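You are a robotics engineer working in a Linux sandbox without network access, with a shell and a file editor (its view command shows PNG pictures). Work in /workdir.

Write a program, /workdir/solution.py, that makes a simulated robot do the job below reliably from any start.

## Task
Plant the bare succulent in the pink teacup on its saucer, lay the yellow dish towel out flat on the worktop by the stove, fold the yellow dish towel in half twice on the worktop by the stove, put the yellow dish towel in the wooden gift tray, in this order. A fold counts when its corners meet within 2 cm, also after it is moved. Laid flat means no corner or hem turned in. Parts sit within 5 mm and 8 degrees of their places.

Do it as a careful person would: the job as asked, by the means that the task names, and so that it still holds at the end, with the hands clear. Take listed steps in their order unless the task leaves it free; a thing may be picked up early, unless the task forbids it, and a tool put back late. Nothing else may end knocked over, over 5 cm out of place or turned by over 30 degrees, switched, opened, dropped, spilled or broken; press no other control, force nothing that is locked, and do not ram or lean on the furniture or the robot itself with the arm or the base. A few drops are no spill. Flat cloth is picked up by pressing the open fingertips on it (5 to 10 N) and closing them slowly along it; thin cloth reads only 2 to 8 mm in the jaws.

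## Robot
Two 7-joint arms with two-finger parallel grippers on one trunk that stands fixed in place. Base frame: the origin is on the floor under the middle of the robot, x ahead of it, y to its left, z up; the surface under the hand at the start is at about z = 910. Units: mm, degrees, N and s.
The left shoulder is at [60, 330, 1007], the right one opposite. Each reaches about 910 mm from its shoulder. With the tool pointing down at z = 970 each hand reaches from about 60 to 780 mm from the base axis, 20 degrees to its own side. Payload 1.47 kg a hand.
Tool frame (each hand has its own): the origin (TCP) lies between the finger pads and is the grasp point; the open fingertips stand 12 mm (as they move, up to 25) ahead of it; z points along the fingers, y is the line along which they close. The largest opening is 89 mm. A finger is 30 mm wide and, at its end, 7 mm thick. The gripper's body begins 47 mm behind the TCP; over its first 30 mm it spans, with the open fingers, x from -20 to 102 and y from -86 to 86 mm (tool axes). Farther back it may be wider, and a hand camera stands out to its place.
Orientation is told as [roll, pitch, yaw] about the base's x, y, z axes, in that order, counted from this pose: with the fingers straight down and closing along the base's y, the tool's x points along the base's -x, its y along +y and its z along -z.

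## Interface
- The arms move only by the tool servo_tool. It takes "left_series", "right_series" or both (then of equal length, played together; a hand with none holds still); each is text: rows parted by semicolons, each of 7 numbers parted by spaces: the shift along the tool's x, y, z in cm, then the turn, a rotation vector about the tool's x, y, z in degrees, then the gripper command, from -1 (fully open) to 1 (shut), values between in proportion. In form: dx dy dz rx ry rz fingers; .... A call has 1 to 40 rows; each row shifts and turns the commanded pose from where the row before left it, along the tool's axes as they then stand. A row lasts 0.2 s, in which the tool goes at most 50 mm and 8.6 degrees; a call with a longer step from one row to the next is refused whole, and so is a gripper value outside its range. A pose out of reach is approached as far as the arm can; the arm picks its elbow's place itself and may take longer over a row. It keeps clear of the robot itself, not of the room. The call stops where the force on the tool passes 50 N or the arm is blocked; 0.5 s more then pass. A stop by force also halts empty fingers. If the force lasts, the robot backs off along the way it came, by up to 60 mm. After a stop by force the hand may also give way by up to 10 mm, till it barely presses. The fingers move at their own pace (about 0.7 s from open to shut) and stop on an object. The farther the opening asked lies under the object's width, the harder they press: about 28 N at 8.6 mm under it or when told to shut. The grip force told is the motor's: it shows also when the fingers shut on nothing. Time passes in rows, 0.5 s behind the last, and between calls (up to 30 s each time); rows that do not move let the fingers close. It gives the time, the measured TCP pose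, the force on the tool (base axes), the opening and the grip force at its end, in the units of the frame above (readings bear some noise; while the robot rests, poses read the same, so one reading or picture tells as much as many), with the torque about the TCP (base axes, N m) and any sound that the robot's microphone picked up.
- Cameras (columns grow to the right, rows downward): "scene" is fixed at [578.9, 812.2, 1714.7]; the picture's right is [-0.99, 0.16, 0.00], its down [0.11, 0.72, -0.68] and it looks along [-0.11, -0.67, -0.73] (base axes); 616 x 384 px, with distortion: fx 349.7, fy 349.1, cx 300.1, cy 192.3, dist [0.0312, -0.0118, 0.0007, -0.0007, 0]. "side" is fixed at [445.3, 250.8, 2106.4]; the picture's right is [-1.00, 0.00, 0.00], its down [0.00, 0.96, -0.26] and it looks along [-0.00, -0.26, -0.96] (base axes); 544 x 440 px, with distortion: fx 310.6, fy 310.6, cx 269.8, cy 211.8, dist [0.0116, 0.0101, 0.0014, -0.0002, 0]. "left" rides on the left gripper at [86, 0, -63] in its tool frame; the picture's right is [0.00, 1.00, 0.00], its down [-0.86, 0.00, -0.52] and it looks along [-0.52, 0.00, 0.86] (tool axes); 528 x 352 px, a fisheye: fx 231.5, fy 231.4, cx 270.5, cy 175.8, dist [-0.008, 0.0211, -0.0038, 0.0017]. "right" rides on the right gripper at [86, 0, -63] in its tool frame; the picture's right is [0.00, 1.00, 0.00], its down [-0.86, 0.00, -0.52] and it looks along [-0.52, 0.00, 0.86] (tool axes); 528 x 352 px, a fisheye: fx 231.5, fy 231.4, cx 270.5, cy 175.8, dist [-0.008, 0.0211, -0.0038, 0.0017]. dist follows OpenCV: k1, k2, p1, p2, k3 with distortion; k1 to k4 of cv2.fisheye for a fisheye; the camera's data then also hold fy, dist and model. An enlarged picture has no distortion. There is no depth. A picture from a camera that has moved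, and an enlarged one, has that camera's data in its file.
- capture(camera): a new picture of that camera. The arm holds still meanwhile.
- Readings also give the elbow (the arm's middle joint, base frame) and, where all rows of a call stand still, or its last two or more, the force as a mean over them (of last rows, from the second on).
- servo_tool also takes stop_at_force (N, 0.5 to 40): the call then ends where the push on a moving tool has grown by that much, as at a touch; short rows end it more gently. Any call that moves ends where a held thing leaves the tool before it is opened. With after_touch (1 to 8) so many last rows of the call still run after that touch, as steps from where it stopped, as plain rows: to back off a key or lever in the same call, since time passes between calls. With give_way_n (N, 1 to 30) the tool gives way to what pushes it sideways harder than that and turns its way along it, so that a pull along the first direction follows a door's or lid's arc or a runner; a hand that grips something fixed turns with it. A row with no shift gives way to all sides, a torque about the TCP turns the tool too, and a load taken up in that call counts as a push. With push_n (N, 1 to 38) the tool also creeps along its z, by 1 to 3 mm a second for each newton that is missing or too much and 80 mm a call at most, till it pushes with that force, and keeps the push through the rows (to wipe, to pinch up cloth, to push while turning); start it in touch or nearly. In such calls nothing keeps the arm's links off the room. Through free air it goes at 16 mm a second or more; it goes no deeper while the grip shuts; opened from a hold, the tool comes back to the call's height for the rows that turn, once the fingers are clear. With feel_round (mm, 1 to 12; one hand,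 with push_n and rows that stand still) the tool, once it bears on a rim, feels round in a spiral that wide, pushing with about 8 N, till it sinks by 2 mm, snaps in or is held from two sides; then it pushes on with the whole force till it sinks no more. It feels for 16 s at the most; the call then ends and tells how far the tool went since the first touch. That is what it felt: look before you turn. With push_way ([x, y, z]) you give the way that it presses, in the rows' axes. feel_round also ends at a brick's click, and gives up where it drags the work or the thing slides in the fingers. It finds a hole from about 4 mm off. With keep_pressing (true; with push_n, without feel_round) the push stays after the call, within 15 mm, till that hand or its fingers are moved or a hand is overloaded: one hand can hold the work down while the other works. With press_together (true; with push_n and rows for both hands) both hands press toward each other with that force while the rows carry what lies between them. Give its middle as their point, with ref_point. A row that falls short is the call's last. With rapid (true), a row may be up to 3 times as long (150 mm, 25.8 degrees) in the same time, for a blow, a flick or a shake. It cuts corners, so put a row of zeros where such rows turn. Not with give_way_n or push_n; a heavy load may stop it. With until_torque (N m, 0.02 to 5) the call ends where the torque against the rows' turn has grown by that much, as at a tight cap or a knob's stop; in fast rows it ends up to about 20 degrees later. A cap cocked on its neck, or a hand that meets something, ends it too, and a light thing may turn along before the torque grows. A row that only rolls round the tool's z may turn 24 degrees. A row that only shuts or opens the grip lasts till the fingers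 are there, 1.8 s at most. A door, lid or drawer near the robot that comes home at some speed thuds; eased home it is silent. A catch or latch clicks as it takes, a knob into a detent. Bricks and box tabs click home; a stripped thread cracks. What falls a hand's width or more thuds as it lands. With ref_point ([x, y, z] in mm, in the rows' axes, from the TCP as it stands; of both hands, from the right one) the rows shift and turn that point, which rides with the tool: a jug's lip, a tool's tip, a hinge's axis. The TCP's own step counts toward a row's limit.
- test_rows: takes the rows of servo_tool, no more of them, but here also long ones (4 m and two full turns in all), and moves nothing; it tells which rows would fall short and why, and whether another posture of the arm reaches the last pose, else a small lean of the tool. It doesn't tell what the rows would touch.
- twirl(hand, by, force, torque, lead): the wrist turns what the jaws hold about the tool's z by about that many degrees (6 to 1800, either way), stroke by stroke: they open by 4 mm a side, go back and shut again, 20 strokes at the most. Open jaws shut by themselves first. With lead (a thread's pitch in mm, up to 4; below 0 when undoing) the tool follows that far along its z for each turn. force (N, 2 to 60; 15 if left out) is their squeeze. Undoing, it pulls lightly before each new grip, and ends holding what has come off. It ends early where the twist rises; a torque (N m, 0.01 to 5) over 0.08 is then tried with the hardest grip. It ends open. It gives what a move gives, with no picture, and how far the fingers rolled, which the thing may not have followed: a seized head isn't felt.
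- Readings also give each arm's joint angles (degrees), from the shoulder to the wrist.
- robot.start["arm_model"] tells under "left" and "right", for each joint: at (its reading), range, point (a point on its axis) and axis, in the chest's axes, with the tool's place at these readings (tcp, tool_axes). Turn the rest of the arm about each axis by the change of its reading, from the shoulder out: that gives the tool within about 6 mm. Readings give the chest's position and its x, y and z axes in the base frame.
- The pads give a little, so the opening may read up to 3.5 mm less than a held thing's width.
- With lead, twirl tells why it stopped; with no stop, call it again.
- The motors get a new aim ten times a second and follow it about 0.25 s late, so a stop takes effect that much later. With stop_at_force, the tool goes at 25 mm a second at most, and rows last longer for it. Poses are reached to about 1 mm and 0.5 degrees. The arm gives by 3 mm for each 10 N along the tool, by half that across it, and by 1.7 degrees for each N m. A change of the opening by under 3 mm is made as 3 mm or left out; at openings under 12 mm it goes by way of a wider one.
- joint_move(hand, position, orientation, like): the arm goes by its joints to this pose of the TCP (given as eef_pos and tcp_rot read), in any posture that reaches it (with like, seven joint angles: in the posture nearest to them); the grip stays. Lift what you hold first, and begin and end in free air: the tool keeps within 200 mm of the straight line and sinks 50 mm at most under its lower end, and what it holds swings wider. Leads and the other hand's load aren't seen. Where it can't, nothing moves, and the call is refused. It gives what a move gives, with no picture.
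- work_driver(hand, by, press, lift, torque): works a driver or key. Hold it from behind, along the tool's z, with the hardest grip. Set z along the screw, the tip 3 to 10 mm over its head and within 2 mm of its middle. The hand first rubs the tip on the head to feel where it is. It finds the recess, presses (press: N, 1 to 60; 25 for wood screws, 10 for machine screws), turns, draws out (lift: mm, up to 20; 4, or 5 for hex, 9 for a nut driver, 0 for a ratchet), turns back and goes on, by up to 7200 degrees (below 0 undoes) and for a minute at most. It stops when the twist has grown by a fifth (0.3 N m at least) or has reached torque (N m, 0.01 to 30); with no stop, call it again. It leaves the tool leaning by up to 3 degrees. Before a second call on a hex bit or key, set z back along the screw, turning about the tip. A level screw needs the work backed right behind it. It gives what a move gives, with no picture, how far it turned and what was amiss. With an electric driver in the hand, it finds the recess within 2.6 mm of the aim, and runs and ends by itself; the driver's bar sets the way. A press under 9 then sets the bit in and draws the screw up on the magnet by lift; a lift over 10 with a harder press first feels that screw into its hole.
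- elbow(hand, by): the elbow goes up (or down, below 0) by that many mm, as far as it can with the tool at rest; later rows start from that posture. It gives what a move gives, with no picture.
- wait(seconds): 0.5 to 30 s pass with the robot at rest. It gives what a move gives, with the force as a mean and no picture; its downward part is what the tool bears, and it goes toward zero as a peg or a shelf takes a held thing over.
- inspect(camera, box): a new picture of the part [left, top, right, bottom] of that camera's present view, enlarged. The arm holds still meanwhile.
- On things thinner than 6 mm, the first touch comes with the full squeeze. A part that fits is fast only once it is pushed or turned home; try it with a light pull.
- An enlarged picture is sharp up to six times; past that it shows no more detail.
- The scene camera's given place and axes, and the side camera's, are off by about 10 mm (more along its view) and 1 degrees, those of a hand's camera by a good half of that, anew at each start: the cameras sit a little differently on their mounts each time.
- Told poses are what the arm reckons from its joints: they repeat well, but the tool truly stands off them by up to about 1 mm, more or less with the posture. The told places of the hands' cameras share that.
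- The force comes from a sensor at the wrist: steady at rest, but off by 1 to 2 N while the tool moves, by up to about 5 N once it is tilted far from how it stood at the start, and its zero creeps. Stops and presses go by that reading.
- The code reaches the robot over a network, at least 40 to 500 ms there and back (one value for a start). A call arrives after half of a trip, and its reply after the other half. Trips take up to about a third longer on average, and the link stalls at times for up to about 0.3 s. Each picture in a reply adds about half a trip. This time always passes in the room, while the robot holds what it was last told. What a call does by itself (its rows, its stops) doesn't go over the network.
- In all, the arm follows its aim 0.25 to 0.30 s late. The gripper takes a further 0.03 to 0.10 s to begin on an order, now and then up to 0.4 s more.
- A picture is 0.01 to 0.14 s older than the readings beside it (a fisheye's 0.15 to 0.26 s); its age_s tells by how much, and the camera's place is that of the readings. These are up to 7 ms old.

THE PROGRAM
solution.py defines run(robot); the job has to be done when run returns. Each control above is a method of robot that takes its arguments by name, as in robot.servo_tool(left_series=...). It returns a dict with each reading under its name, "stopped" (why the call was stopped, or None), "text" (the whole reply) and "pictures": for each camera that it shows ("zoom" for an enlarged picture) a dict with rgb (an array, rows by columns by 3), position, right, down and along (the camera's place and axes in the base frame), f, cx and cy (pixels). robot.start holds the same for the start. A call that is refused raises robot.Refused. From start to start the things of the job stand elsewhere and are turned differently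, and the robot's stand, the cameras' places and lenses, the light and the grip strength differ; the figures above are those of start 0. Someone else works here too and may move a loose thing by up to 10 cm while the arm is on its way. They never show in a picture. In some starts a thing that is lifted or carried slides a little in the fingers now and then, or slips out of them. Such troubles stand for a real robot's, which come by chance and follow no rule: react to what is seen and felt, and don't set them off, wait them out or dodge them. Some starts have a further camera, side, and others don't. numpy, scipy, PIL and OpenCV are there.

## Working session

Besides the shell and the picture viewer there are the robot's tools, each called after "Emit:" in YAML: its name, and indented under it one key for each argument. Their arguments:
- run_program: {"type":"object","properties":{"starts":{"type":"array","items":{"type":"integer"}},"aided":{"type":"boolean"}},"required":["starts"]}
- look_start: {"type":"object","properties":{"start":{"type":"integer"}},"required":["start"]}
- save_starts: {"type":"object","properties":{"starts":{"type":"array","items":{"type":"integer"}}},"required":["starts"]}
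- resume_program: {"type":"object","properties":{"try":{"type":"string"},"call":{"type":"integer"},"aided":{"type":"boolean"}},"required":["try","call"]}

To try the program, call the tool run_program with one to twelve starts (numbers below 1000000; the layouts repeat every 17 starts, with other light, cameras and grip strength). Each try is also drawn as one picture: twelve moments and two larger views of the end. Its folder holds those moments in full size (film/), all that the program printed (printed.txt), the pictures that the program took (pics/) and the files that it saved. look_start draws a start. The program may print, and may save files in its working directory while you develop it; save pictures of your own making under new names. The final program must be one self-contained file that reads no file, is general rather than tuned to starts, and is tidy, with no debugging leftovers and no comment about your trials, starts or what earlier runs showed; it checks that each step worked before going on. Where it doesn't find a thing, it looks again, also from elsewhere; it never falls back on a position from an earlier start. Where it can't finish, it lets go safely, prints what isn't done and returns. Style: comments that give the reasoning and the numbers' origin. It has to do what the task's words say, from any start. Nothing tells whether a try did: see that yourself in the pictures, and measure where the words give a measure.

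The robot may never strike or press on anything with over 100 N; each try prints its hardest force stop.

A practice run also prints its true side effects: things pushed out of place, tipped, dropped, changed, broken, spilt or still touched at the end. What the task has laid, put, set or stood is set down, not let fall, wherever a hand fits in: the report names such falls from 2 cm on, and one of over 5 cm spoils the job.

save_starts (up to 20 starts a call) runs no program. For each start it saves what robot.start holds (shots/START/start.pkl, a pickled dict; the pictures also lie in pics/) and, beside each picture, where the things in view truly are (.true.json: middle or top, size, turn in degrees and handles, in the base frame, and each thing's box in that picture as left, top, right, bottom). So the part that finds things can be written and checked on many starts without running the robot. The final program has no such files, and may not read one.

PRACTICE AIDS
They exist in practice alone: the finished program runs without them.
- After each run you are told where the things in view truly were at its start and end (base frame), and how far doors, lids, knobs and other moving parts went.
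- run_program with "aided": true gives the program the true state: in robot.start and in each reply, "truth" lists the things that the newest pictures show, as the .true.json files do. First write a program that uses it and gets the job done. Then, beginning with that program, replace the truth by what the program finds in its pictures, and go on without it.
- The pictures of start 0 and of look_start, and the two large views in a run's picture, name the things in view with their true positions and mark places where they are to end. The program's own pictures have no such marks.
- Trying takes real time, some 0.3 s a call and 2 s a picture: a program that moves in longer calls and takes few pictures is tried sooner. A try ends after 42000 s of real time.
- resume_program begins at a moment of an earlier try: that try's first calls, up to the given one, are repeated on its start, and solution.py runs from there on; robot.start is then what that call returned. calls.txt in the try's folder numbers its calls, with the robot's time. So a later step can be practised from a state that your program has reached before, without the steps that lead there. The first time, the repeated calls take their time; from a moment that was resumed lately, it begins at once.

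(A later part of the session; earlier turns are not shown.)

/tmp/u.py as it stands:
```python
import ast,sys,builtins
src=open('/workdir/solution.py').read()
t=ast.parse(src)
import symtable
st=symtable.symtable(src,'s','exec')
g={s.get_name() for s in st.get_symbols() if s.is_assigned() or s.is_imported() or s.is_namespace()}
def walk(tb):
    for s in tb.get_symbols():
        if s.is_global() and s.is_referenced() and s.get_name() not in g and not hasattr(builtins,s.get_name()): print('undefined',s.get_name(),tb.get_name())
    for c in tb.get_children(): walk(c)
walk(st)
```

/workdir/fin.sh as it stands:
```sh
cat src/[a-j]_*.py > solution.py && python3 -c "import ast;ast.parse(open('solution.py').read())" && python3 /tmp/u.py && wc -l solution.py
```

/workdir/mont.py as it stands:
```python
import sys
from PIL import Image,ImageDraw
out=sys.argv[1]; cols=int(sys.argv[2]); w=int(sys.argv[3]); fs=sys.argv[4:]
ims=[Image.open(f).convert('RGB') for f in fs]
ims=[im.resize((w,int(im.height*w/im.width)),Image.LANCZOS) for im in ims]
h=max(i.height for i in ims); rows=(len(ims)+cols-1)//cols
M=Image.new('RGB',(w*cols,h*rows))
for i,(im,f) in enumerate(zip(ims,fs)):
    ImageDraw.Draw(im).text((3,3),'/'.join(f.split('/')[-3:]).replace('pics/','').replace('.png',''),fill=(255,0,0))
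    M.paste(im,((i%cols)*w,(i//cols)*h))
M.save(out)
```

View /workdir/runs/064_start72/film.png

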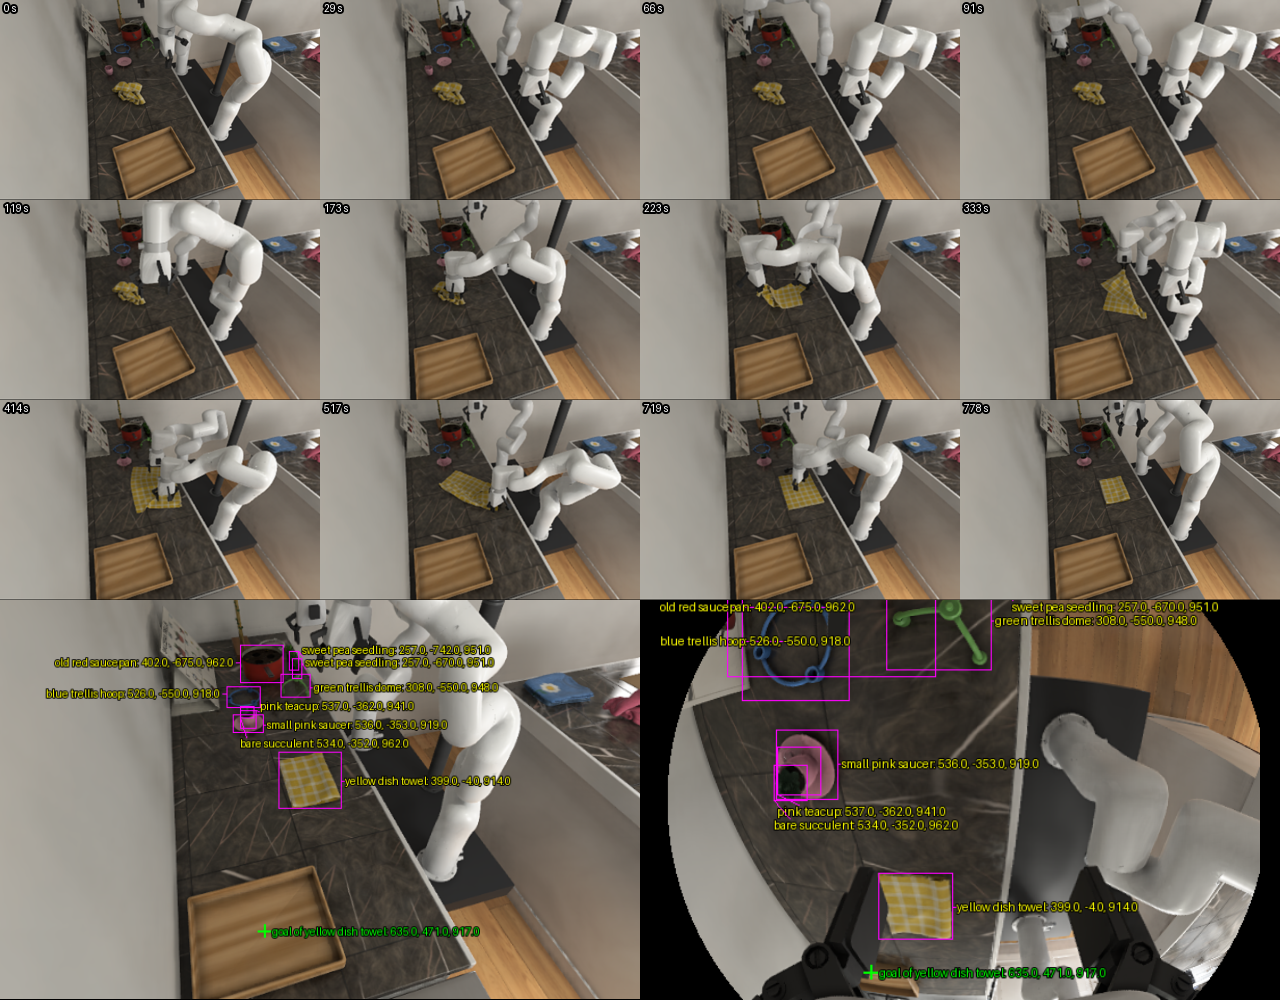

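```bash
cd /workdir && ls runs/065_start58/*.jpg | xargs -n1 basename | tr '\n' ' '; cd runs/065_start58; python3 ../../mont.py ../../v/m.png 4 400 c0025_lies.jpg c0065_lies.jpg c0087_corner.jpg c0089_corner.jpg c0095_fold.jpg c0103_turn_folded.jpg c0130_fold.jpg c0049_is_flat.jpg
```

```text
c0008_is_flat.jpg c0012_lies.jpg c0016_lies.jpg c0021_lies.jpg c0025_lies.jpg c0034_corner.jpg c0036_corner.jpg c0049_is_flat.jpg c0053_lies.jpg c0057_lies.jpg c0061_lies.jpg c0065_lies.jpg c0074_corner.jpg c0076_corner.jpg c0087_corner.jpg c0089_corner.jpg c0095_fold.jpg c0103_turn_folded.jpg c0111_corner.jpg c0113_corner.jpg c0122_corner.jpg c0124_corner.jpg c0130_fold.jpg 
```

View /workdir/v/m.png

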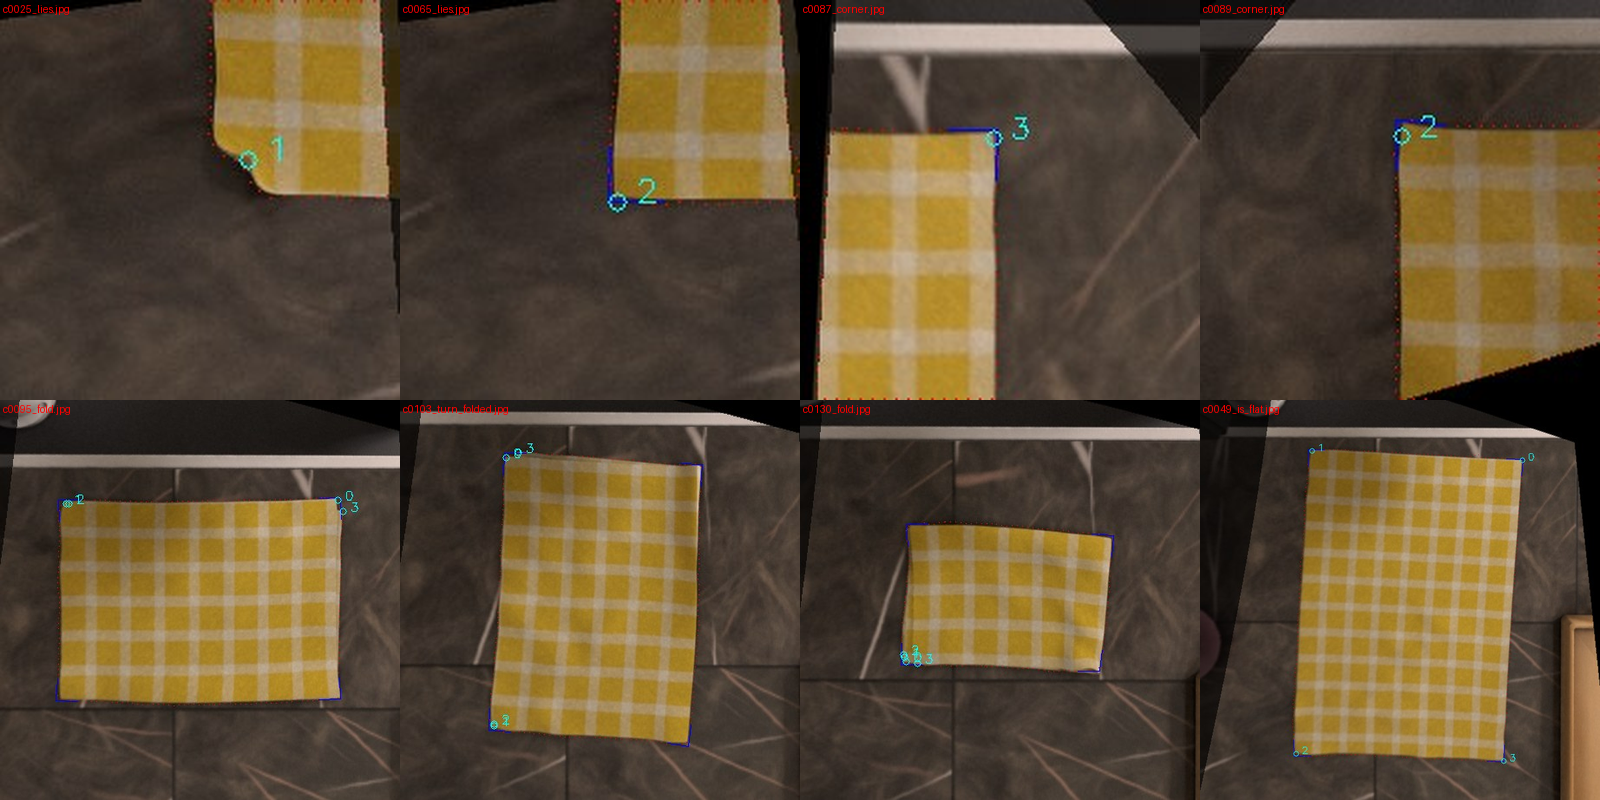

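```bash
cd /workdir && sh fin.sh && grep -nE "pickle|truth|imwrite|\.save\(|np\.load|hook|CALS" solution.py; awk 'length>120' solution.py | wc -l; cp solution.py bak/solution066.py && mkdir -p bak/src066 && cp src/[a-j]_*.py bak/src066/
```

```text
1746 solution.py
0
```

Emit:
run_program:
  starts: [75,76,77,78,79,80,81,82,87,88,89,90]

```text
start 75: the program ran to its end; ended at 781 s after 422 calls; force stops 0; side effects: none; picture: runs/066_start75/film.png
truly, at the start (base frame, mm): small pink saucer middle [514.0, -314.0, 919.0], turned -149.0 degrees; pink teacup middle [670.0, -245.0, 936.0], turned 99.0 degrees; bare succulent middle [644.0, -418.0, 945.0], turned 96.0 degrees; yellow dish towel middle [607.0, -28.0, 936.0], its own corners [[554.0, 73.0, 924.0], [644.0, 48.0, 928.0], [630.0, -159.0, 911.0], [563.0, 46.0, 941.0]], 18% lying open; worktop by the stove top [510.0, 0.0, 910.0], turned -90.0 degrees; tray top [516.0, 366.0, 917.0], turned -96.0 degrees; sweet pea seedling middle [257.0, -670.0, 951.0], turned -90.0 degrees; green trellis dome middle [308.0, -550.0, 948.0], turned -90.0 degrees; old red saucepan middle [402.0, -675.0, 962.0], turned -90.0 degrees; sweet pea seedling middle [257.0, -742.0, 951.0], turned -90.0 degrees; sweet pea seedling middle [257.0, -814.0, 951.0], turned -90.0 degrees; beaded cane middle [462.0, -895.0, 1060.0], turned -90.0 degrees; blue trellis hoop middle [526.0, -550.0, 918.0], turned -90.0 degrees; yellow ball finial middle [252.0, -882.0, 929.0], turned -90.0 degrees; beaded cane middle [462.0, -945.0, 1060.0], turned -90.0 degrees; beaded cane middle [462.0, -995.0, 1060.0], turned -90.0 degrees
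truly, at the end (base frame, mm): small pink saucer middle [514.0, -314.0, 919.0], turned -149.0 degrees; pink teacup middle [513.0, -304.0, 941.0], turned 93.0 degrees; bare succulent middle [515.0, -314.0, 962.0], turned 110.0 degrees; yellow dish towel middle [513.0, 365.0, 921.0], its own corners [[396.0, 301.0, 920.0], [397.0, 301.0, 921.0], [398.0, 304.0, 923.0], [397.0, 306.0, 918.0]], 26% lying open; worktop by the stove top [510.0, 0.0, 910.0], turned -90.0 degrees; tray top [516.0, 366.0, 917.0], turned -96.0 degrees; green trellis dome middle [308.0, -550.0, 948.0], turned -90.0 degrees; wooden gift tray middle [516.0, 366.0, 930.0], turned -96.0 degrees; sweet pea seedling middle [257.0, -670.0, 951.0], turned -90.0 degrees; blue trellis hoop middle [526.0, -550.0, 918.0], turned -90.0 degrees; sweet pea seedling middle [257.0, -742.0, 951.0], turned -90.0 degrees; old red saucepan middle [402.0, -675.0, 962.0], turned -90.0 degrees
truly, parts that move: middle back unit cupboard door turns from 0 (shut) to 94 (open) degrees: 0 at the start, 0 to 0 on the way, 0 at the end
Trying again: the open jaws did not get down round the succulent
Trying again: what the hand carried slipped out
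Trying again: the hem does not stick out far enough
The job is done.

start 76: the program ran to its end; ended at 602 s after 348 calls; force stops 0; side effects: none; picture: runs/066_start76/film.png
truly, at the start (base frame, mm): small pink saucer middle [561.0, -138.0, 919.0], turned -61.0 degrees; pink teacup middle [728.0, -344.0, 936.0], turned -78.0 degrees; bare succulent middle [475.0, -354.0, 945.0], turned -77.0 degrees; yellow dish towel middle [707.0, 34.0, 934.0], its own corners [[575.0, 76.0, 917.0], [676.0, 116.0, 926.0], [815.0, -34.0, 911.0], [635.0, 67.0, 951.0]], 22% lying open; worktop by the stove top [510.0, 0.0, 910.0], turned -90.0 degrees; tray top [564.0, 312.0, 917.0], turned -96.0 degrees; green trellis dome middle [308.0, -550.0, 948.0], turned -90.0 degrees; sweet pea seedling middle [257.0, -670.0, 951.0], turned -90.0 degrees; old red saucepan middle [402.0, -675.0, 962.0], turned -90.0 degrees; sweet pea seedling middle [257.0, -742.0, 951.0], turned -90.0 degrees; sweet pea seedling middle [257.0, -814.0, 951.0], turned -90.0 degrees; beaded cane middle [462.0, -895.0, 1060.0], turned -90.0 degrees; blue trellis hoop middle [526.0, -550.0, 918.0], turned -90.0 degrees; beaded cane middle [462.0, -945.0, 1060.0], turned -90.0 degrees; yellow ball finial middle [252.0, -882.0, 929.0], turned -90.0 degrees; wooden gift tray middle [564.0, 312.0, 930.0], turned -96.0 degrees
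truly, at the end (base frame, mm): small pink saucer middle [564.0, -288.0, 919.0], turned -77.0 degrees; pink teacup middle [569.0, -295.0, 941.0], turned -62.0 degrees; bare succulent middle [563.0, -288.0, 962.0], turned -69.0 degrees; yellow dish towel middle [569.0, 306.0, 921.0], its own corners [[459.0, 234.0, 920.0], [458.0, 239.0, 920.0], [456.0, 237.0, 918.0], [459.0, 244.0, 924.0]], 26% lying open; worktop by the stove top [510.0, 0.0, 910.0], turned -90.0 degrees; tray top [566.0, 309.0, 917.0], turned -97.0 degrees; green trellis dome middle [308.0, -550.0, 948.0], turned -90.0 degrees; sweet pea seedling middle [257.0, -670.0, 951.0], turned -90.0 degrees; blue trellis hoop middle [526.0, -550.0, 918.0], turned -90.0 degrees; wooden gift tray middle [566.0, 309.0, 930.0], turned -97.0 degrees; old red saucepan middle [402.0, -675.0, 962.0], turned -90.0 degrees
Trying again: the open jaws did not get down round the teacup
The job is done.

start 77: the program ran to its end; ended at 340 s after 197 calls; force stops 0; side effects: gift towel on the floor; picture: runs/066_start77/film.png
truly, at the start (base frame, mm): small pink saucer middle [497.0, -260.0, 919.0], turned -95.0 degrees; pink teacup middle [699.0, -249.0, 936.0], turned -146.0 degrees; bare succulent middle [692.0, -499.0, 945.0], turned 149.0 degrees; yellow dish towel middle [605.0, -54.0, 935.0], its own corners [[531.0, 64.0, 937.0], [625.0, 32.0, 911.0], [653.0, -172.0, 911.0], [575.0, 33.0, 944.0]], 22% lying open; worktop by the stove top [510.0, -50.0, 910.0], turned -90.0 degrees; tray top [499.0, 310.0, 917.0], turned -84.0 degrees
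truly, at the end (base frame, mm): small pink saucer middle [562.0, -288.0, 919.0], turned -100.0 degrees; pink teacup middle [554.0, -294.0, 941.0], turned -142.0 degrees; bare succulent middle [563.0, -290.0, 962.0], turned 169.0 degrees; yellow dish towel middle [196.0, 154.0, 42.0], its own corners [[289.0, 181.0, 6.0], [214.0, 108.0, 76.0], [89.0, 120.0, 58.0], [187.0, 330.0, 21.0]], 22% lying open; worktop by the stove top [510.0, -50.0, 910.0], turned -90.0 degrees; tray top [497.0, 312.0, 917.0], turned -85.0 degrees; green trellis dome middle [308.0, -600.0, 948.0], turned -90.0 degrees; wooden gift tray middle [497.0, 312.0, 930.0], turned -85.0 degrees; sweet pea seedling middle [257.0, -720.0, 951.0], turned -90.0 degrees; blue trellis hoop middle [526.0, -600.0, 918.0], turned -90.0 degrees
Trying again: the teacup has been moved
Trying again: the towel slipped out
Stopped: the towel was not found
Not done: lay the towel out flat; fold the towel in half twice; put the towel in the gift tray

start 78: the program ran to its end; ended at 596 s after 318 calls; force stops 0; side effects: none; picture: runs/066_start78/film.png
truly, at the start (base frame, mm): small pink saucer middle [373.0, -348.0, 919.0], turned -127.0 degrees; pink teacup middle [644.0, -234.0, 936.0], turned -96.0 degrees; bare succulent middle [549.0, -412.0, 945.0], turned -107.0 degrees; yellow dish towel middle [610.0, -88.0, 935.0], its own corners [[514.0, 22.0, 914.0], [599.0, -12.0, 911.0], [706.0, -175.0, 911.0], [541.0, -45.0, 950.0]], 19% lying open; worktop by the stove top [510.0, -50.0, 910.0], turned -90.0 degrees; tray top [618.0, 326.0, 917.0], turned -78.0 degrees; wooden gift tray middle [618.0, 326.0, 930.0], turned -78.0 degrees
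truly, at the end (base frame, mm): small pink saucer middle [560.0, -306.0, 919.0], turned -121.0 degrees; pink teacup middle [558.0, -316.0, 941.0], turned -104.0 degrees; bare succulent middle [559.0, -310.0, 962.0], turned -96.0 degrees; yellow dish towel middle [612.0, 324.0, 921.0], its own corners [[521.0, 227.0, 922.0], [521.0, 231.0, 918.0], [515.0, 236.0, 918.0], [521.0, 231.0, 924.0]], 27% lying open; worktop by the stove top [510.0, -50.0, 910.0], turned -90.0 degrees; tray top [615.0, 324.0, 917.0], turned -79.0 degrees; green trellis dome middle [308.0, -600.0, 948.0], turned -90.0 degrees; sweet pea seedling middle [257.0, -720.0, 951.0], turned -90.0 degrees; blue trellis hoop middle [526.0, -600.0, 918.0], turned -90.0 degrees
The job is done.

start 79: the program ran to its end; ended at 563 s after 310 calls; force stops 0; side effects: none; picture: runs/066_start79/film.png
truly, at the start (base frame, mm): small pink saucer middle [480.0, -69.0, 919.0], turned 14.0 degrees; pink teacup middle [714.0, -118.0, 936.0], turned -39.0 degrees; bare succulent middle [625.0, -257.0, 945.0], turned -15.0 degrees; yellow dish towel middle [609.0, 65.0, 934.0], its own corners [[550.0, 208.0, 920.0], [635.0, 139.0, 911.0], [649.0, -49.0, 911.0], [567.0, 116.0, 917.0]], 20% lying open; worktop by the stove top [510.0, 100.0, 910.0], turned -90.0 degrees; tray top [567.0, 504.0, 917.0], turned -117.0 degrees; beaded cane middle [462.0, -795.0, 1060.0], turned -90.0 degrees; old red saucepan middle [402.0, -575.0, 962.0], turned -90.0 degrees; beaded cane middle [462.0, -845.0, 1060.0], turned -90.0 degrees; beaded cane middle [462.0, -895.0, 1060.0], turned -90.0 degrees; trellis leaflet middle [716.0, -610.0, 1043.0], turned -90.0 degrees; sweet pea seedling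 middle [257.0, -642.0, 951.0], turned -90.0 degrees; blue trellis hoop middle [526.0, -450.0, 918.0], turned -90.0 degrees; sweet pea seedling middle [257.0, -570.0, 951.0], turned -90.0 degrees; sweet pea seedling middle [257.0, -714.0, 951.0], turned -90.0 degrees; cane rack middle [462.0, -870.0, 930.0], turned -90.0 degrees
truly, at the end (base frame, mm): small pink saucer middle [544.0, -305.0, 919.0], turned -15.0 degrees; pink teacup middle [550.0, -311.0, 941.0], turned -56.0 degrees; bare succulent middle [545.0, -305.0, 962.0], turned -17.0 degrees; yellow dish towel middle [570.0, 506.0, 920.0], its own corners [[441.0, 478.0, 921.0], [442.0, 484.0, 920.0], [438.0, 484.0, 918.0], [443.0, 485.0, 923.0]], 28% lying open; worktop by the stove top [510.0, 100.0, 910.0], turned -90.0 degrees; tray top [567.0, 504.0, 917.0], turned -117.0 degrees; green trellis dome middle [308.0, -450.0, 948.0], turned -90.0 degrees; sweet pea seedling middle [257.0, -570.0, 951.0], turned -90.0 degrees; sweet pea seedling middle [257.0, -642.0, 951.0], turned -90.0 degrees; old red saucepan middle [402.0, -575.0, 962.0], turned -90.0 degrees; blue trellis hoop middle [526.0, -450.0, 918.0], turned -90.0 degrees; sweet pea seedling middle [257.0, -714.0, 951.0], turned -90.0 degrees; wooden gift tray middle [567.0, 504.0, 930.0], turned -117.0 degrees
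Trying again: the teacup is not where it was
The job is done.

start 80: the program ran to its end; ended at 732 s after 357 calls; force stops 0; side effects: none; picture: runs/066_start80/film.png
truly, at the start (base frame, mm): small pink saucer middle [567.0, -317.0, 919.0], turned -161.0 degrees; pink teacup middle [581.0, -180.0, 936.0], turned 122.0 degrees; bare succulent middle [705.0, -343.0, 945.0], turned -154.0 degrees; yellow dish towel middle [564.0, -43.0, 930.0], its own corners [[512.0, 102.0, 913.0], [591.0, 41.0, 911.0], [551.0, -136.0, 911.0], [444.0, -108.0, 912.0]], 25% lying open; worktop by the stove top [510.0, 0.0, 910.0], turned -90.0 degrees; tray top [577.0, 433.0, 917.0], turned -92.0 degrees; green trellis dome middle [308.0, -550.0, 948.0], turned -90.0 degrees; sweet pea seedling middle [257.0, -670.0, 951.0], turned -90.0 degrees; sweet pea seedling middle [257.0, -742.0, 951.0], turned -90.0 degrees; old red saucepan middle [402.0, -675.0, 962.0], turned -90.0 degrees; sweet pea seedling middle [257.0, -814.0, 951.0], turned -90.0 degrees; blue trellis hoop middle [526.0, -550.0, 918.0], turned -90.0 degrees
truly, at the end (base frame, mm): small pink saucer middle [566.0, -317.0, 919.0], turned -161.0 degrees; pink teacup middle [561.0, -310.0, 941.0], turned 114.0 degrees; bare succulent middle [566.0, -319.0, 962.0], turned -151.0 degrees; yellow dish towel middle [573.0, 432.0, 921.0], its own corners [[464.0, 359.0, 924.0], [464.0, 363.0, 918.0], [463.0, 355.0, 919.0], [465.0, 358.0, 921.0]], 27% lying open; worktop by the stove top [510.0, 0.0, 910.0], turned -90.0 degrees; tray top [574.0, 432.0, 917.0], turned -91.0 degrees; green trellis dome middle [308.0, -550.0, 948.0], turned -90.0 degrees; sweet pea seedling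 middle [257.0, -670.0, 951.0], turned -90.0 degrees; blue trellis hoop middle [526.0, -550.0, 918.0], turned -90.0 degrees; wooden gift tray middle [574.0, 432.0, 930.0], turned -91.0 degrees; sweet pea seedling middle [257.0, -742.0, 951.0], turned -90.0 degrees; old red saucepan middle [402.0, -675.0, 962.0], turned -90.0 degrees
truly, parts that move: middle back unit cupboard door turns from 0 (shut) to 94 (open) degrees: 0 at the start, 0 to 0 on the way, 0 at the end
Trying again: what the hand carried slipped out
The job is done.

start 81: the program ran to its end; ended at 535 s after 296 calls; force stops 0; side effects: none; picture: runs/066_start81/film.png
truly, at the start (base frame, mm): small pink saucer middle [445.0, -308.0, 919.0], turned 28.0 degrees; pink teacup middle [651.0, -232.0, 936.0], turned -117.0 degrees; bare succulent middle [714.0, -408.0, 945.0], turned 171.0 degrees; yellow dish towel middle [602.0, -50.0, 932.0], its own corners [[566.0, 96.0, 932.0], [646.0, 34.0, 911.0], [612.0, -161.0, 911.0], [607.0, -49.0, 967.0]], 21% lying open; worktop by the stove top [510.0, -100.0, 910.0], turned -90.0 degrees; tray top [602.0, 372.0, 917.0], turned -85.0 degrees
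truly, at the end (base frame, mm): small pink saucer middle [445.0, -308.0, 919.0], turned 28.0 degrees; pink teacup middle [442.0, -316.0, 941.0], turned -125.0 degrees; bare succulent middle [445.0, -309.0, 962.0], turned -178.0 degrees; yellow dish towel middle [603.0, 372.0, 921.0], its own corners [[501.0, 286.0, 925.0], [504.0, 290.0, 923.0], [497.0, 294.0, 918.0], [501.0, 288.0, 926.0]], 27% lying open; worktop by the stove top [510.0, -100.0, 910.0], turned -90.0 degrees; tray top [605.0, 371.0, 917.0], turned -86.0 degrees; green trellis dome middle [308.0, -650.0, 948.0], turned -90.0 degrees; wooden gift tray middle [605.0, 371.0, 930.0], turned -86.0 degrees
truly, parts that move: cooker oven dial turns from 0 (shut) to 260 (open) degrees: 0 at the start, 0 to 0 on the way, 0 at the end
The job is done.

start 82: the program ran to its end; ended at 504 s after 285 calls; force stops 0; side effects: none; picture: runs/066_start82/film.png
truly, at the start (base frame, mm): small pink saucer middle [530.0, -300.0, 919.0], turned -102.0 degrees; pink teacup middle [710.0, -205.0, 936.0], turned 29.0 degrees; bare succulent middle [694.0, -392.0, 945.0], turned -165.0 degrees; yellow dish towel middle [658.0, 31.0, 936.0], its own corners [[548.0, 137.0, 911.0], [660.0, 102.0, 911.0], [727.0, -74.0, 911.0], [605.0, 76.0, 954.0]], 19% lying open; worktop by the stove top [510.0, 0.0, 910.0], turned -90.0 degrees; tray top [566.0, 410.0, 917.0], turned -92.0 degrees; green trellis dome middle [308.0, -550.0, 948.0], turned -90.0 degrees; sweet pea seedling middle [257.0, -670.0, 951.0], turned -90.0 degrees; sweet pea seedling middle [257.0, -742.0, 951.0], turned -90.0 degrees; old red saucepan middle [402.0, -675.0, 962.0], turned -90.0 degrees; sweet pea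 seedling middle [257.0, -814.0, 951.0], turned -90.0 degrees
truly, at the end (base frame, mm): small pink saucer middle [530.0, -300.0, 919.0], turned -102.0 degrees; pink teacup middle [539.0, -298.0, 941.0], turned 22.0 degrees; bare succulent middle [530.0, -301.0, 962.0], turned -156.0 degrees; yellow dish towel middle [558.0, 405.0, 920.0], its own corners [[445.0, 340.0, 923.0], [444.0, 341.0, 918.0], [444.0, 333.0, 919.0], [446.0, 335.0, 921.0]], 27% lying open; worktop by the stove top [510.0, 0.0, 910.0], turned -90.0 degrees; tray top [564.0, 407.0, 917.0], turned -93.0 degrees; green trellis dome middle [308.0, -550.0, 948.0], turned -90.0 degrees; sweet pea seedling middle [257.0, -670.0, 951.0], turned -90.0 degrees; wooden gift tray middle [564.0, 407.0, 930.0], turned -93.0 degrees; blue trellis hoop middle [526.0, -550.0, 918.0], turned -90.0 degrees; sweet pea seedling middle [257.0, -742.0, 951.0], turned -90.0 degrees; old red saucepan middle [402.0, -675.0, 962.0], turned -90.0 degrees
truly, parts that move: middle back unit cupboard door turns from 0 (shut) to 94 (open) degrees: 0 at the start, 0 to 0 on the way, 0 at the end
The job is done.

start 87: the program ran to its end; ended at 617 s after 316 calls; force stops 0; side effects: none; picture: runs/066_start87/film.png
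truly, at the start (base frame, mm): small pink saucer middle [418.0, -210.0, 919.0], turned -13.0 degrees; pink teacup middle [634.0, -30.0, 936.0], turned 103.0 degrees; bare succulent middle [731.0, -265.0, 945.0], turned 56.0 degrees; yellow dish towel middle [704.0, 117.0, 937.0], its own corners [[592.0, 218.0, 916.0], [687.0, 194.0, 911.0], [765.0, 19.0, 911.0], [649.0, 173.0, 952.0]], 19% lying open; worktop by the stove top [510.0, 100.0, 910.0], turned -90.0 degrees; tray top [492.0, 491.0, 917.0], turned -96.0 degrees; old red saucepan middle [402.0, -575.0, 962.0], turned -90.0 degrees; beaded cane middle [462.0, -795.0, 1060.0], turned -90.0 degrees; sweet pea seedling middle [257.0, -570.0, 951.0], turned -90.0 degrees; sweet pea seedling middle [257.0, -642.0, 951.0], turned -90.0 degrees; green trellis dome middle [308.0, -450.0, 948.0], turned -90.0 degrees; beaded cane middle [462.0, -845.0, 1060.0], turned -90.0 degrees; sweet pea seedling middle [257.0, -714.0, 951.0], turned -90.0 degrees; blue trellis hoop middle [526.0, -450.0, 918.0], turned -90.0 degrees; beaded cane middle [462.0, -895.0, 1060.0], turned -90.0 degrees; yellow ball finial middle [252.0, -782.0, 929.0], turned -90.0 degrees
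truly, at the end (base frame, mm): small pink saucer middle [562.0, -289.0, 919.0], turned -33.0 degrees; pink teacup middle [562.0, -279.0, 941.0], turned 81.0 degrees; bare succulent middle [561.0, -289.0, 962.0], turned 56.0 degrees; yellow dish towel middle [492.0, 490.0, 920.0], its own corners [[378.0, 421.0, 924.0], [377.0, 427.0, 920.0], [376.0, 425.0, 918.0], [379.0, 429.0, 925.0]], 26% lying open; worktop by the stove top [510.0, 100.0, 910.0], turned -90.0 degrees; tray top [495.0, 489.0, 917.0], turned -96.0 degrees; green trellis dome middle [308.0, -450.0, 948.0], turned -90.0 degrees; sweet pea seedling middle [257.0, -570.0, 951.0], turned -90.0 degrees; sweet pea seedling middle [257.0, -642.0, 951.0], turned -90.0 degrees; wooden gift tray middle [495.0, 489.0, 930.0], turned -96.0 degrees; old red saucepan middle [402.0, -575.0, 962.0], turned -90.0 degrees; blue trellis hoop middle [526.0, -450.0, 918.0], turned -90.0 degrees; sweet pea seedling middle [257.0, -714.0, 951.0], turned -90.0 degrees
The job is done.

start 88: the program ran to its end; ended at 697 s after 357 calls; force stops 0; side effects: none; picture: runs/066_start88/film.png
truly, at the start (base frame, mm): small pink saucer middle [609.0, -307.0, 919.0], turned -119.0 degrees; pink teacup middle [682.0, -174.0, 936.0], turned 177.0 degrees; bare succulent middle [657.0, -434.0, 945.0], turned 106.0 degrees; yellow dish towel middle [588.0, -21.0, 935.0], its own corners [[465.0, 30.0, 925.0], [568.0, 74.0, 912.0], [693.0, -127.0, 911.0], [529.0, 4.0, 932.0]], 20% lying open; worktop by the stove top [510.0, 0.0, 910.0], turned -90.0 degrees; tray top [496.0, 391.0, 917.0], turned -96.0 degrees; green trellis dome middle [308.0, -550.0, 948.0], turned -90.0 degrees; blue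 trellis hoop middle [526.0, -550.0, 918.0], turned -90.0 degrees
truly, at the end (base frame, mm): small pink saucer middle [609.0, -308.0, 919.0], turned -119.0 degrees; pink teacup middle [600.0, -307.0, 941.0], turned 164.0 degrees; bare succulent middle [610.0, -309.0, 962.0], turned 118.0 degrees; yellow dish towel middle [502.0, 394.0, 920.0], its own corners [[385.0, 330.0, 919.0], [386.0, 331.0, 921.0], [386.0, 334.0, 925.0], [389.0, 334.0, 918.0]], 26% lying open; worktop by the stove top [510.0, 0.0, 910.0], turned -90.0 degrees; tray top [500.0, 392.0, 917.0], turned -96.0 degrees; green trellis dome middle [308.0, -550.0, 948.0], turned -90.0 degrees; wooden gift tray middle [500.0, 392.0, 930.0], turned -96.0 degrees; sweet pea seedling middle [257.0, -670.0, 951.0], turned -90.0 degrees; blue trellis hoop middle [526.0, -550.0, 918.0], turned -90.0 degrees; sweet pea seedling middle [257.0, -742.0, 951.0], turned -90.0 degrees; old red saucepan middle [402.0, -675.0, 962.0], turned -90.0 degrees
The job is done.

start 89: the program ran to its end; ended at 586 s after 331 calls; force stops 0; side effects: none; picture: runs/066_start89/film.png
truly, at the start (base frame, mm): small pink saucer middle [536.0, -353.0, 919.0], turned -81.0 degrees; pink teacup middle [663.0, -267.0, 936.0], turned -63.0 degrees; bare succulent middle [684.0, -448.0, 945.0], turned -152.0 degrees; yellow dish towel middle [559.0, -6.0, 933.0], its own corners [[477.0, 102.0, 922.0], [572.0, 69.0, 923.0], [613.0, -117.0, 911.0], [497.0, 37.0, 946.0]], 19% lying open; worktop by the stove top [510.0, 0.0, 910.0], turned -90.0 degrees; tray top [535.0, 471.0, 917.0], turned -83.0 degrees
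truly, at the end (base frame, mm): small pink saucer middle [536.0, -353.0, 919.0], turned -81.0 degrees; pink teacup middle [540.0, -362.0, 941.0], turned -72.0 degrees; bare succulent middle [536.0, -352.0, 962.0], turned -144.0 degrees; yellow dish towel middle [533.0, 471.0, 920.0], its own corners [[443.0, 375.0, 920.0], [443.0, 373.0, 919.0], [438.0, 377.0, 918.0], [443.0, 379.0, 922.0]], 27% lying open; worktop by the stove top [510.0, 0.0, 910.0], turned -90.0 degrees; tray top [532.0, 469.0, 917.0], turned -83.0 degrees; green trellis dome middle [308.0, -550.0, 948.0], turned -90.0 degrees; sweet pea seedling middle [257.0, -670.0, 951.0], turned -90.0 degrees; wooden gift tray middle [532.0, 469.0, 930.0], turned -83.0 degrees; blue trellis hoop middle [526.0, -550.0, 918.0], turned -90.0 degrees; sweet pea seedling middle [257.0, -742.0, 951.0], turned -90.0 degrees; old red saucepan middle [402.0, -675.0, 962.0], turned -90.0 degrees
The job is done.

start 90: the program ran to its end; ended at 210 s after 135 calls; force stops 0; side effects: none; picture: runs/066_start90/film.png
truly, at the start (base frame, mm): small pink saucer middle [478.0, -195.0, 919.0], turned -143.0 degrees; pink teacup middle [673.0, -339.0, 936.0], turned -73.0 degrees; bare succulent middle [443.0, -350.0, 945.0], turned 53.0 degrees; yellow dish towel middle [697.0, 7.0, 936.0], its own corners [[591.0, 98.0, 918.0], [681.0, 80.0, 913.0], [789.0, -67.0, 911.0], [615.0, 38.0, 945.0]], 17% lying open; worktop by the stove top [510.0, 0.0, 910.0], turned -90.0 degrees; tray top [524.0, 472.0, 917.0], turned -102.0 degrees; green trellis dome middle [308.0, -550.0, 948.0], turned -90.0 degrees; sweet pea seedling middle [257.0, -670.0, 951.0], turned -90.0 degrees; sweet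 pea seedling middle [257.0, -742.0, 951.0], turned -90.0 degrees; old red saucepan middle [402.0, -675.0, 962.0], turned -90.0 degrees; sweet pea seedling middle [257.0, -814.0, 951.0], turned -90.0 degrees; blue trellis hoop middle [526.0, -550.0, 918.0], turned -90.0 degrees
truly, at the end (base frame, mm): small pink saucer middle [559.0, -288.0, 919.0], turned -157.0 degrees; pink teacup middle [639.0, -250.0, 930.0], turned 169.0 degrees; bare succulent middle [443.0, -350.0, 945.0], turned 53.0 degrees; yellow dish towel middle [697.0, 7.0, 936.0], its own corners [[591.0, 98.0, 918.0], [681.0, 80.0, 913.0], [789.0, -67.0, 911.0], [615.0, 38.0, 945.0]], 17% lying open; worktop by the stove top [510.0, 0.0, 910.0], turned -90.0 degrees; tray top [524.0, 472.0, 917.0], turned -102.0 degrees; green trellis dome middle [308.0, -550.0, 948.0], turned -90.0 degrees; sweet pea seedling middle [257.0, -670.0, 951.0], turned -90.0 degrees; wooden gift tray middle [524.0, 472.0, 930.0], turned -102.0 degrees; blue trellis hoop middle [526.0, -550.0, 918.0], turned -90.0 degrees; sweet pea seedling middle [257.0, -742.0, 951.0], turned -90.0 degrees; old red saucepan middle [402.0, -675.0, 962.0], turned -90.0 degrees
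Trying again: what the hand carried slipped out
Trying again: the teacup is not in the jaws
Trying again: the teacup is not in the jaws
Trying again: the teacup has been moved
Trying again: the teacup is not in the jaws
Trying again: the teacup is not in the jaws
Trying again: the teacup has been moved
Trying again: the teacup could not be seen clearly
Stopped: the teacup could not be seen clearly
Not done: plant the succulent in the teacup on its saucer; lay the towel out flat; fold the towel in half twice; put the towel in the gift tray; slide the gift tray back to its place
```

```bash
cd /workdir; cmp solution.py bak/solution066.py && echo same; ls runs/066_start77 runs/066_start77/film; ls runs/066_start77/pics | grep png | tr '\n' ' '; echo; sed -n '95,170p' runs/066_start77/calls.txt | tr '\n' ';'; echo; ls runs/066_start90/pics | grep png | tr '\n' ' '; echo; sed -n '1,80p' runs/066_start90/calls.txt | tr '\n' ';'
```

```text
same
runs/066_start77:
calls.txt
film
film.png
pics
printed.txt
solution.py

runs/066_start77/film:
00_0s.png
01_24s.png
02_47s.png
03_68s.png
04_91s.png
05_111s.png
06_137s.png
07_164s.png
08_194s.png
09_236s.png
10_295s.png
11_340s.png
000_left.png 000_right.png 000_scene.png 000_side.png 004_left.png 005_right.png 009_left.png 010_right.png 013_left.png 014_right.png 018_right.png 019_zoom.png 022_right.png 029_right.png 030_zoom.png 032_right.png 033_zoom.png 036_right.png 037_zoom.png 040_right.png 044_right.png 045_zoom.png 047_right.png 048_zoom.png 051_right.png 057_right.png 064_right.png 065_zoom.png 067_right.png 068_zoom.png 070_right.png 071_zoom.png 074_right.png 084_right.png 090_right.png 091_zoom.png 102_right.png 108_right.png 109_zoom.png 113_left.png 117_left.png 122_left.png 132_left.png 139_left.png 142_left.png 143_zoom.png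 146_left.png 147_zoom.png 150_left.png 151_zoom.png 159_right.png 162_right.png 163_zoom.png 168_right.png 169_zoom.png 181_left.png 189_left.png 190_zoom.png 193_right.png 196_right.png 198_right.png 200_right.png 202_left.png 205_left.png 207_left.png 209_left.png 211_left.png 213_left.png 218_left.png 226_left.png 229_right.png 230_zoom.png 
95 142.9 s joint_move;96 143.8 s servo_tool;97 143.8 s capture;98 145.1 s servo_tool;99 146.6 s joint_move;100 147.4 s servo_tool;101 147.5 s capture;102 151.1 s servo_tool;103 152.6 s servo_tool;104 154.4 s servo_tool;105 155.8 s servo_tool;106 157.9 s servo_tool;107 160.0 s servo_tool;108 163.8 s servo_tool;109 163.8 s capture;110 167.1 s servo_tool;111 168.6 s servo_tool;112 171.5 s servo_tool;113 172.9 s servo_tool;114 176.5 s servo_tool;115 176.5 s capture;116 177.8 s servo_tool;117 180.6 s servo_tool;118 180.8 s capture;119 180.9 s inspect;120 182.8 s servo_tool;121 182.9 s capture;122 183.0 s inspect;123 183.9 s servo_tool;124 186.1 s servo_tool;125 186.2 s capture;126 186.3 s inspect;127 191.3 s servo_tool;128 194.2 s servo_tool;129 202.2 s servo_tool;130 203.6 s servo_tool;131 210.0 s servo_tool;132 210.1 s capture;133 216.1 s servo_tool;134 218.9 s servo_tool;135 218.9 s capture;136 219.0 s inspect;137 220.5 s servo_tool;138 224.0 s joint_move;139 225.2 s servo_tool;140 225.3 s capture;141 225.4 s inspect;142 230.3 s servo_tool;143 233.2 s servo_tool;144 236.4 s servo_tool;145 237.2 s servo_tool;146 240.1 s servo_tool;147 242.7 s servo_tool;148 243.7 s servo_tool;149 245.5 s servo_tool;150 250.3 s servo_tool;151 250.3 s capture;152 254.9 s servo_tool;153 257.5 s servo_tool;154 264.6 s servo_tool;155 266.2 s servo_tool;156 267.1 s servo_tool;157 269.7 s servo_tool;158 269.8 s capture;159 269.9 s inspect;160 274.0 s servo_tool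;161 275.6 s servo_tool;162 275.7 s capture;163 279.1 s servo_tool;164 279.2 s capture;165 282.7 s servo_tool;166 282.7 s capture;167 286.2 s servo_tool;168 286.2 s capture;169 290.5 s servo_tool;170 290.6 s capture;
000_left.png 000_right.png 000_scene.png 000_side.png 004_left.png 005_right.png 009_left.png 010_right.png 014_left.png 015_right.png 019_right.png 020_zoom.png 023_right.png 030_right.png 031_zoom.png 034_right.png 035_zoom.png 037_right.png 038_zoom.png 041_right.png 050_right.png 051_zoom.png 053_right.png 054_zoom.png 057_right.png 058_zoom.png 060_right.png 070_right.png 071_zoom.png 073_right.png 074_zoom.png 077_right.png 086_right.png 087_zoom.png 089_right.png 090_zoom.png 093_right.png 097_right.png 098_zoom.png 100_right.png 101_zoom.png 104_right.png 113_right.png 114_zoom.png 116_right.png 117_zoom.png 119_right.png 127_right.png 128_zoom.png 131_right.png 132_zoom.png 134_right.png 138_right.png 139_zoom.png 141_right.png 142_zoom.png 145_right.png 147_right.png 148_zoom.png 150_right.png 152_right.png 153_zoom.png 155_right.png 159_right.png 160_zoom.png 
1 7.3 s servo_tool;2 8.5 s wait;3 8.7 s capture;4 9.1 s capture;5 12.6 s servo_tool;6 13.8 s wait;7 14.1 s capture;8 14.4 s capture;9 17.9 s servo_tool;10 19.2 s wait;11 19.4 s capture;12 19.8 s capture;13 26.9 s servo_tool;14 30.5 s servo_tool;15 30.7 s capture;16 31.1 s inspect;17 34.7 s servo_tool;18 35.0 s capture;19 36.2 s servo_tool;20 38.0 s servo_tool;21 40.4 s servo_tool;22 41.5 s servo_tool;23 44.5 s servo_tool;24 44.7 s capture;25 45.1 s inspect;26 46.2 s servo_tool;27 46.4 s capture;28 46.8 s inspect;29 49.0 s servo_tool;30 49.3 s capture;31 49.6 s inspect;32 54.2 s servo_tool;33 54.5 s capture;34 55.7 s servo_tool;35 58.5 s servo_tool;36 60.9 s servo_tool;37 62.5 s servo_tool;38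 64.9 s servo_tool;39 68.2 s servo_tool;40 68.5 s capture;41 68.9 s inspect;42 71.1 s servo_tool;43 71.4 s capture;44 71.8 s inspect;45 73.9 s servo_tool;46 74.2 s capture;47 74.5 s inspect;48 77.7 s servo_tool;49 78.0 s capture;50 79.8 s servo_tool;51 82.6 s servo_tool;52 84.5 s servo_tool;53 85.7 s servo_tool;54 88.4 s servo_tool;55 91.1 s servo_tool;56 91.4 s capture;57 91.8 s inspect;58 94.2 s servo_tool;59 94.5 s capture;60 94.8 s inspect;61 97.4 s servo_tool;62 97.7 s capture;63 99.6 s servo_tool;64 102.3 s servo_tool;65 104.3 s servo_tool;66 105.5 s servo_tool;67 108.4 s servo_tool;68 110.3 s servo_tool;69 110.6 s capture;70 110.9 s inspect;71 112.7 s servo_tool;72 112.9 s capture;73 113.3 s inspect;74 118.5 s servo_tool;75 118.7 s capture;76 121.2 s servo_tool;77 126.1 s servo_tool;78 126.4 s capture;79 126.8 s inspect;80 128.2 s servo_tool;
```

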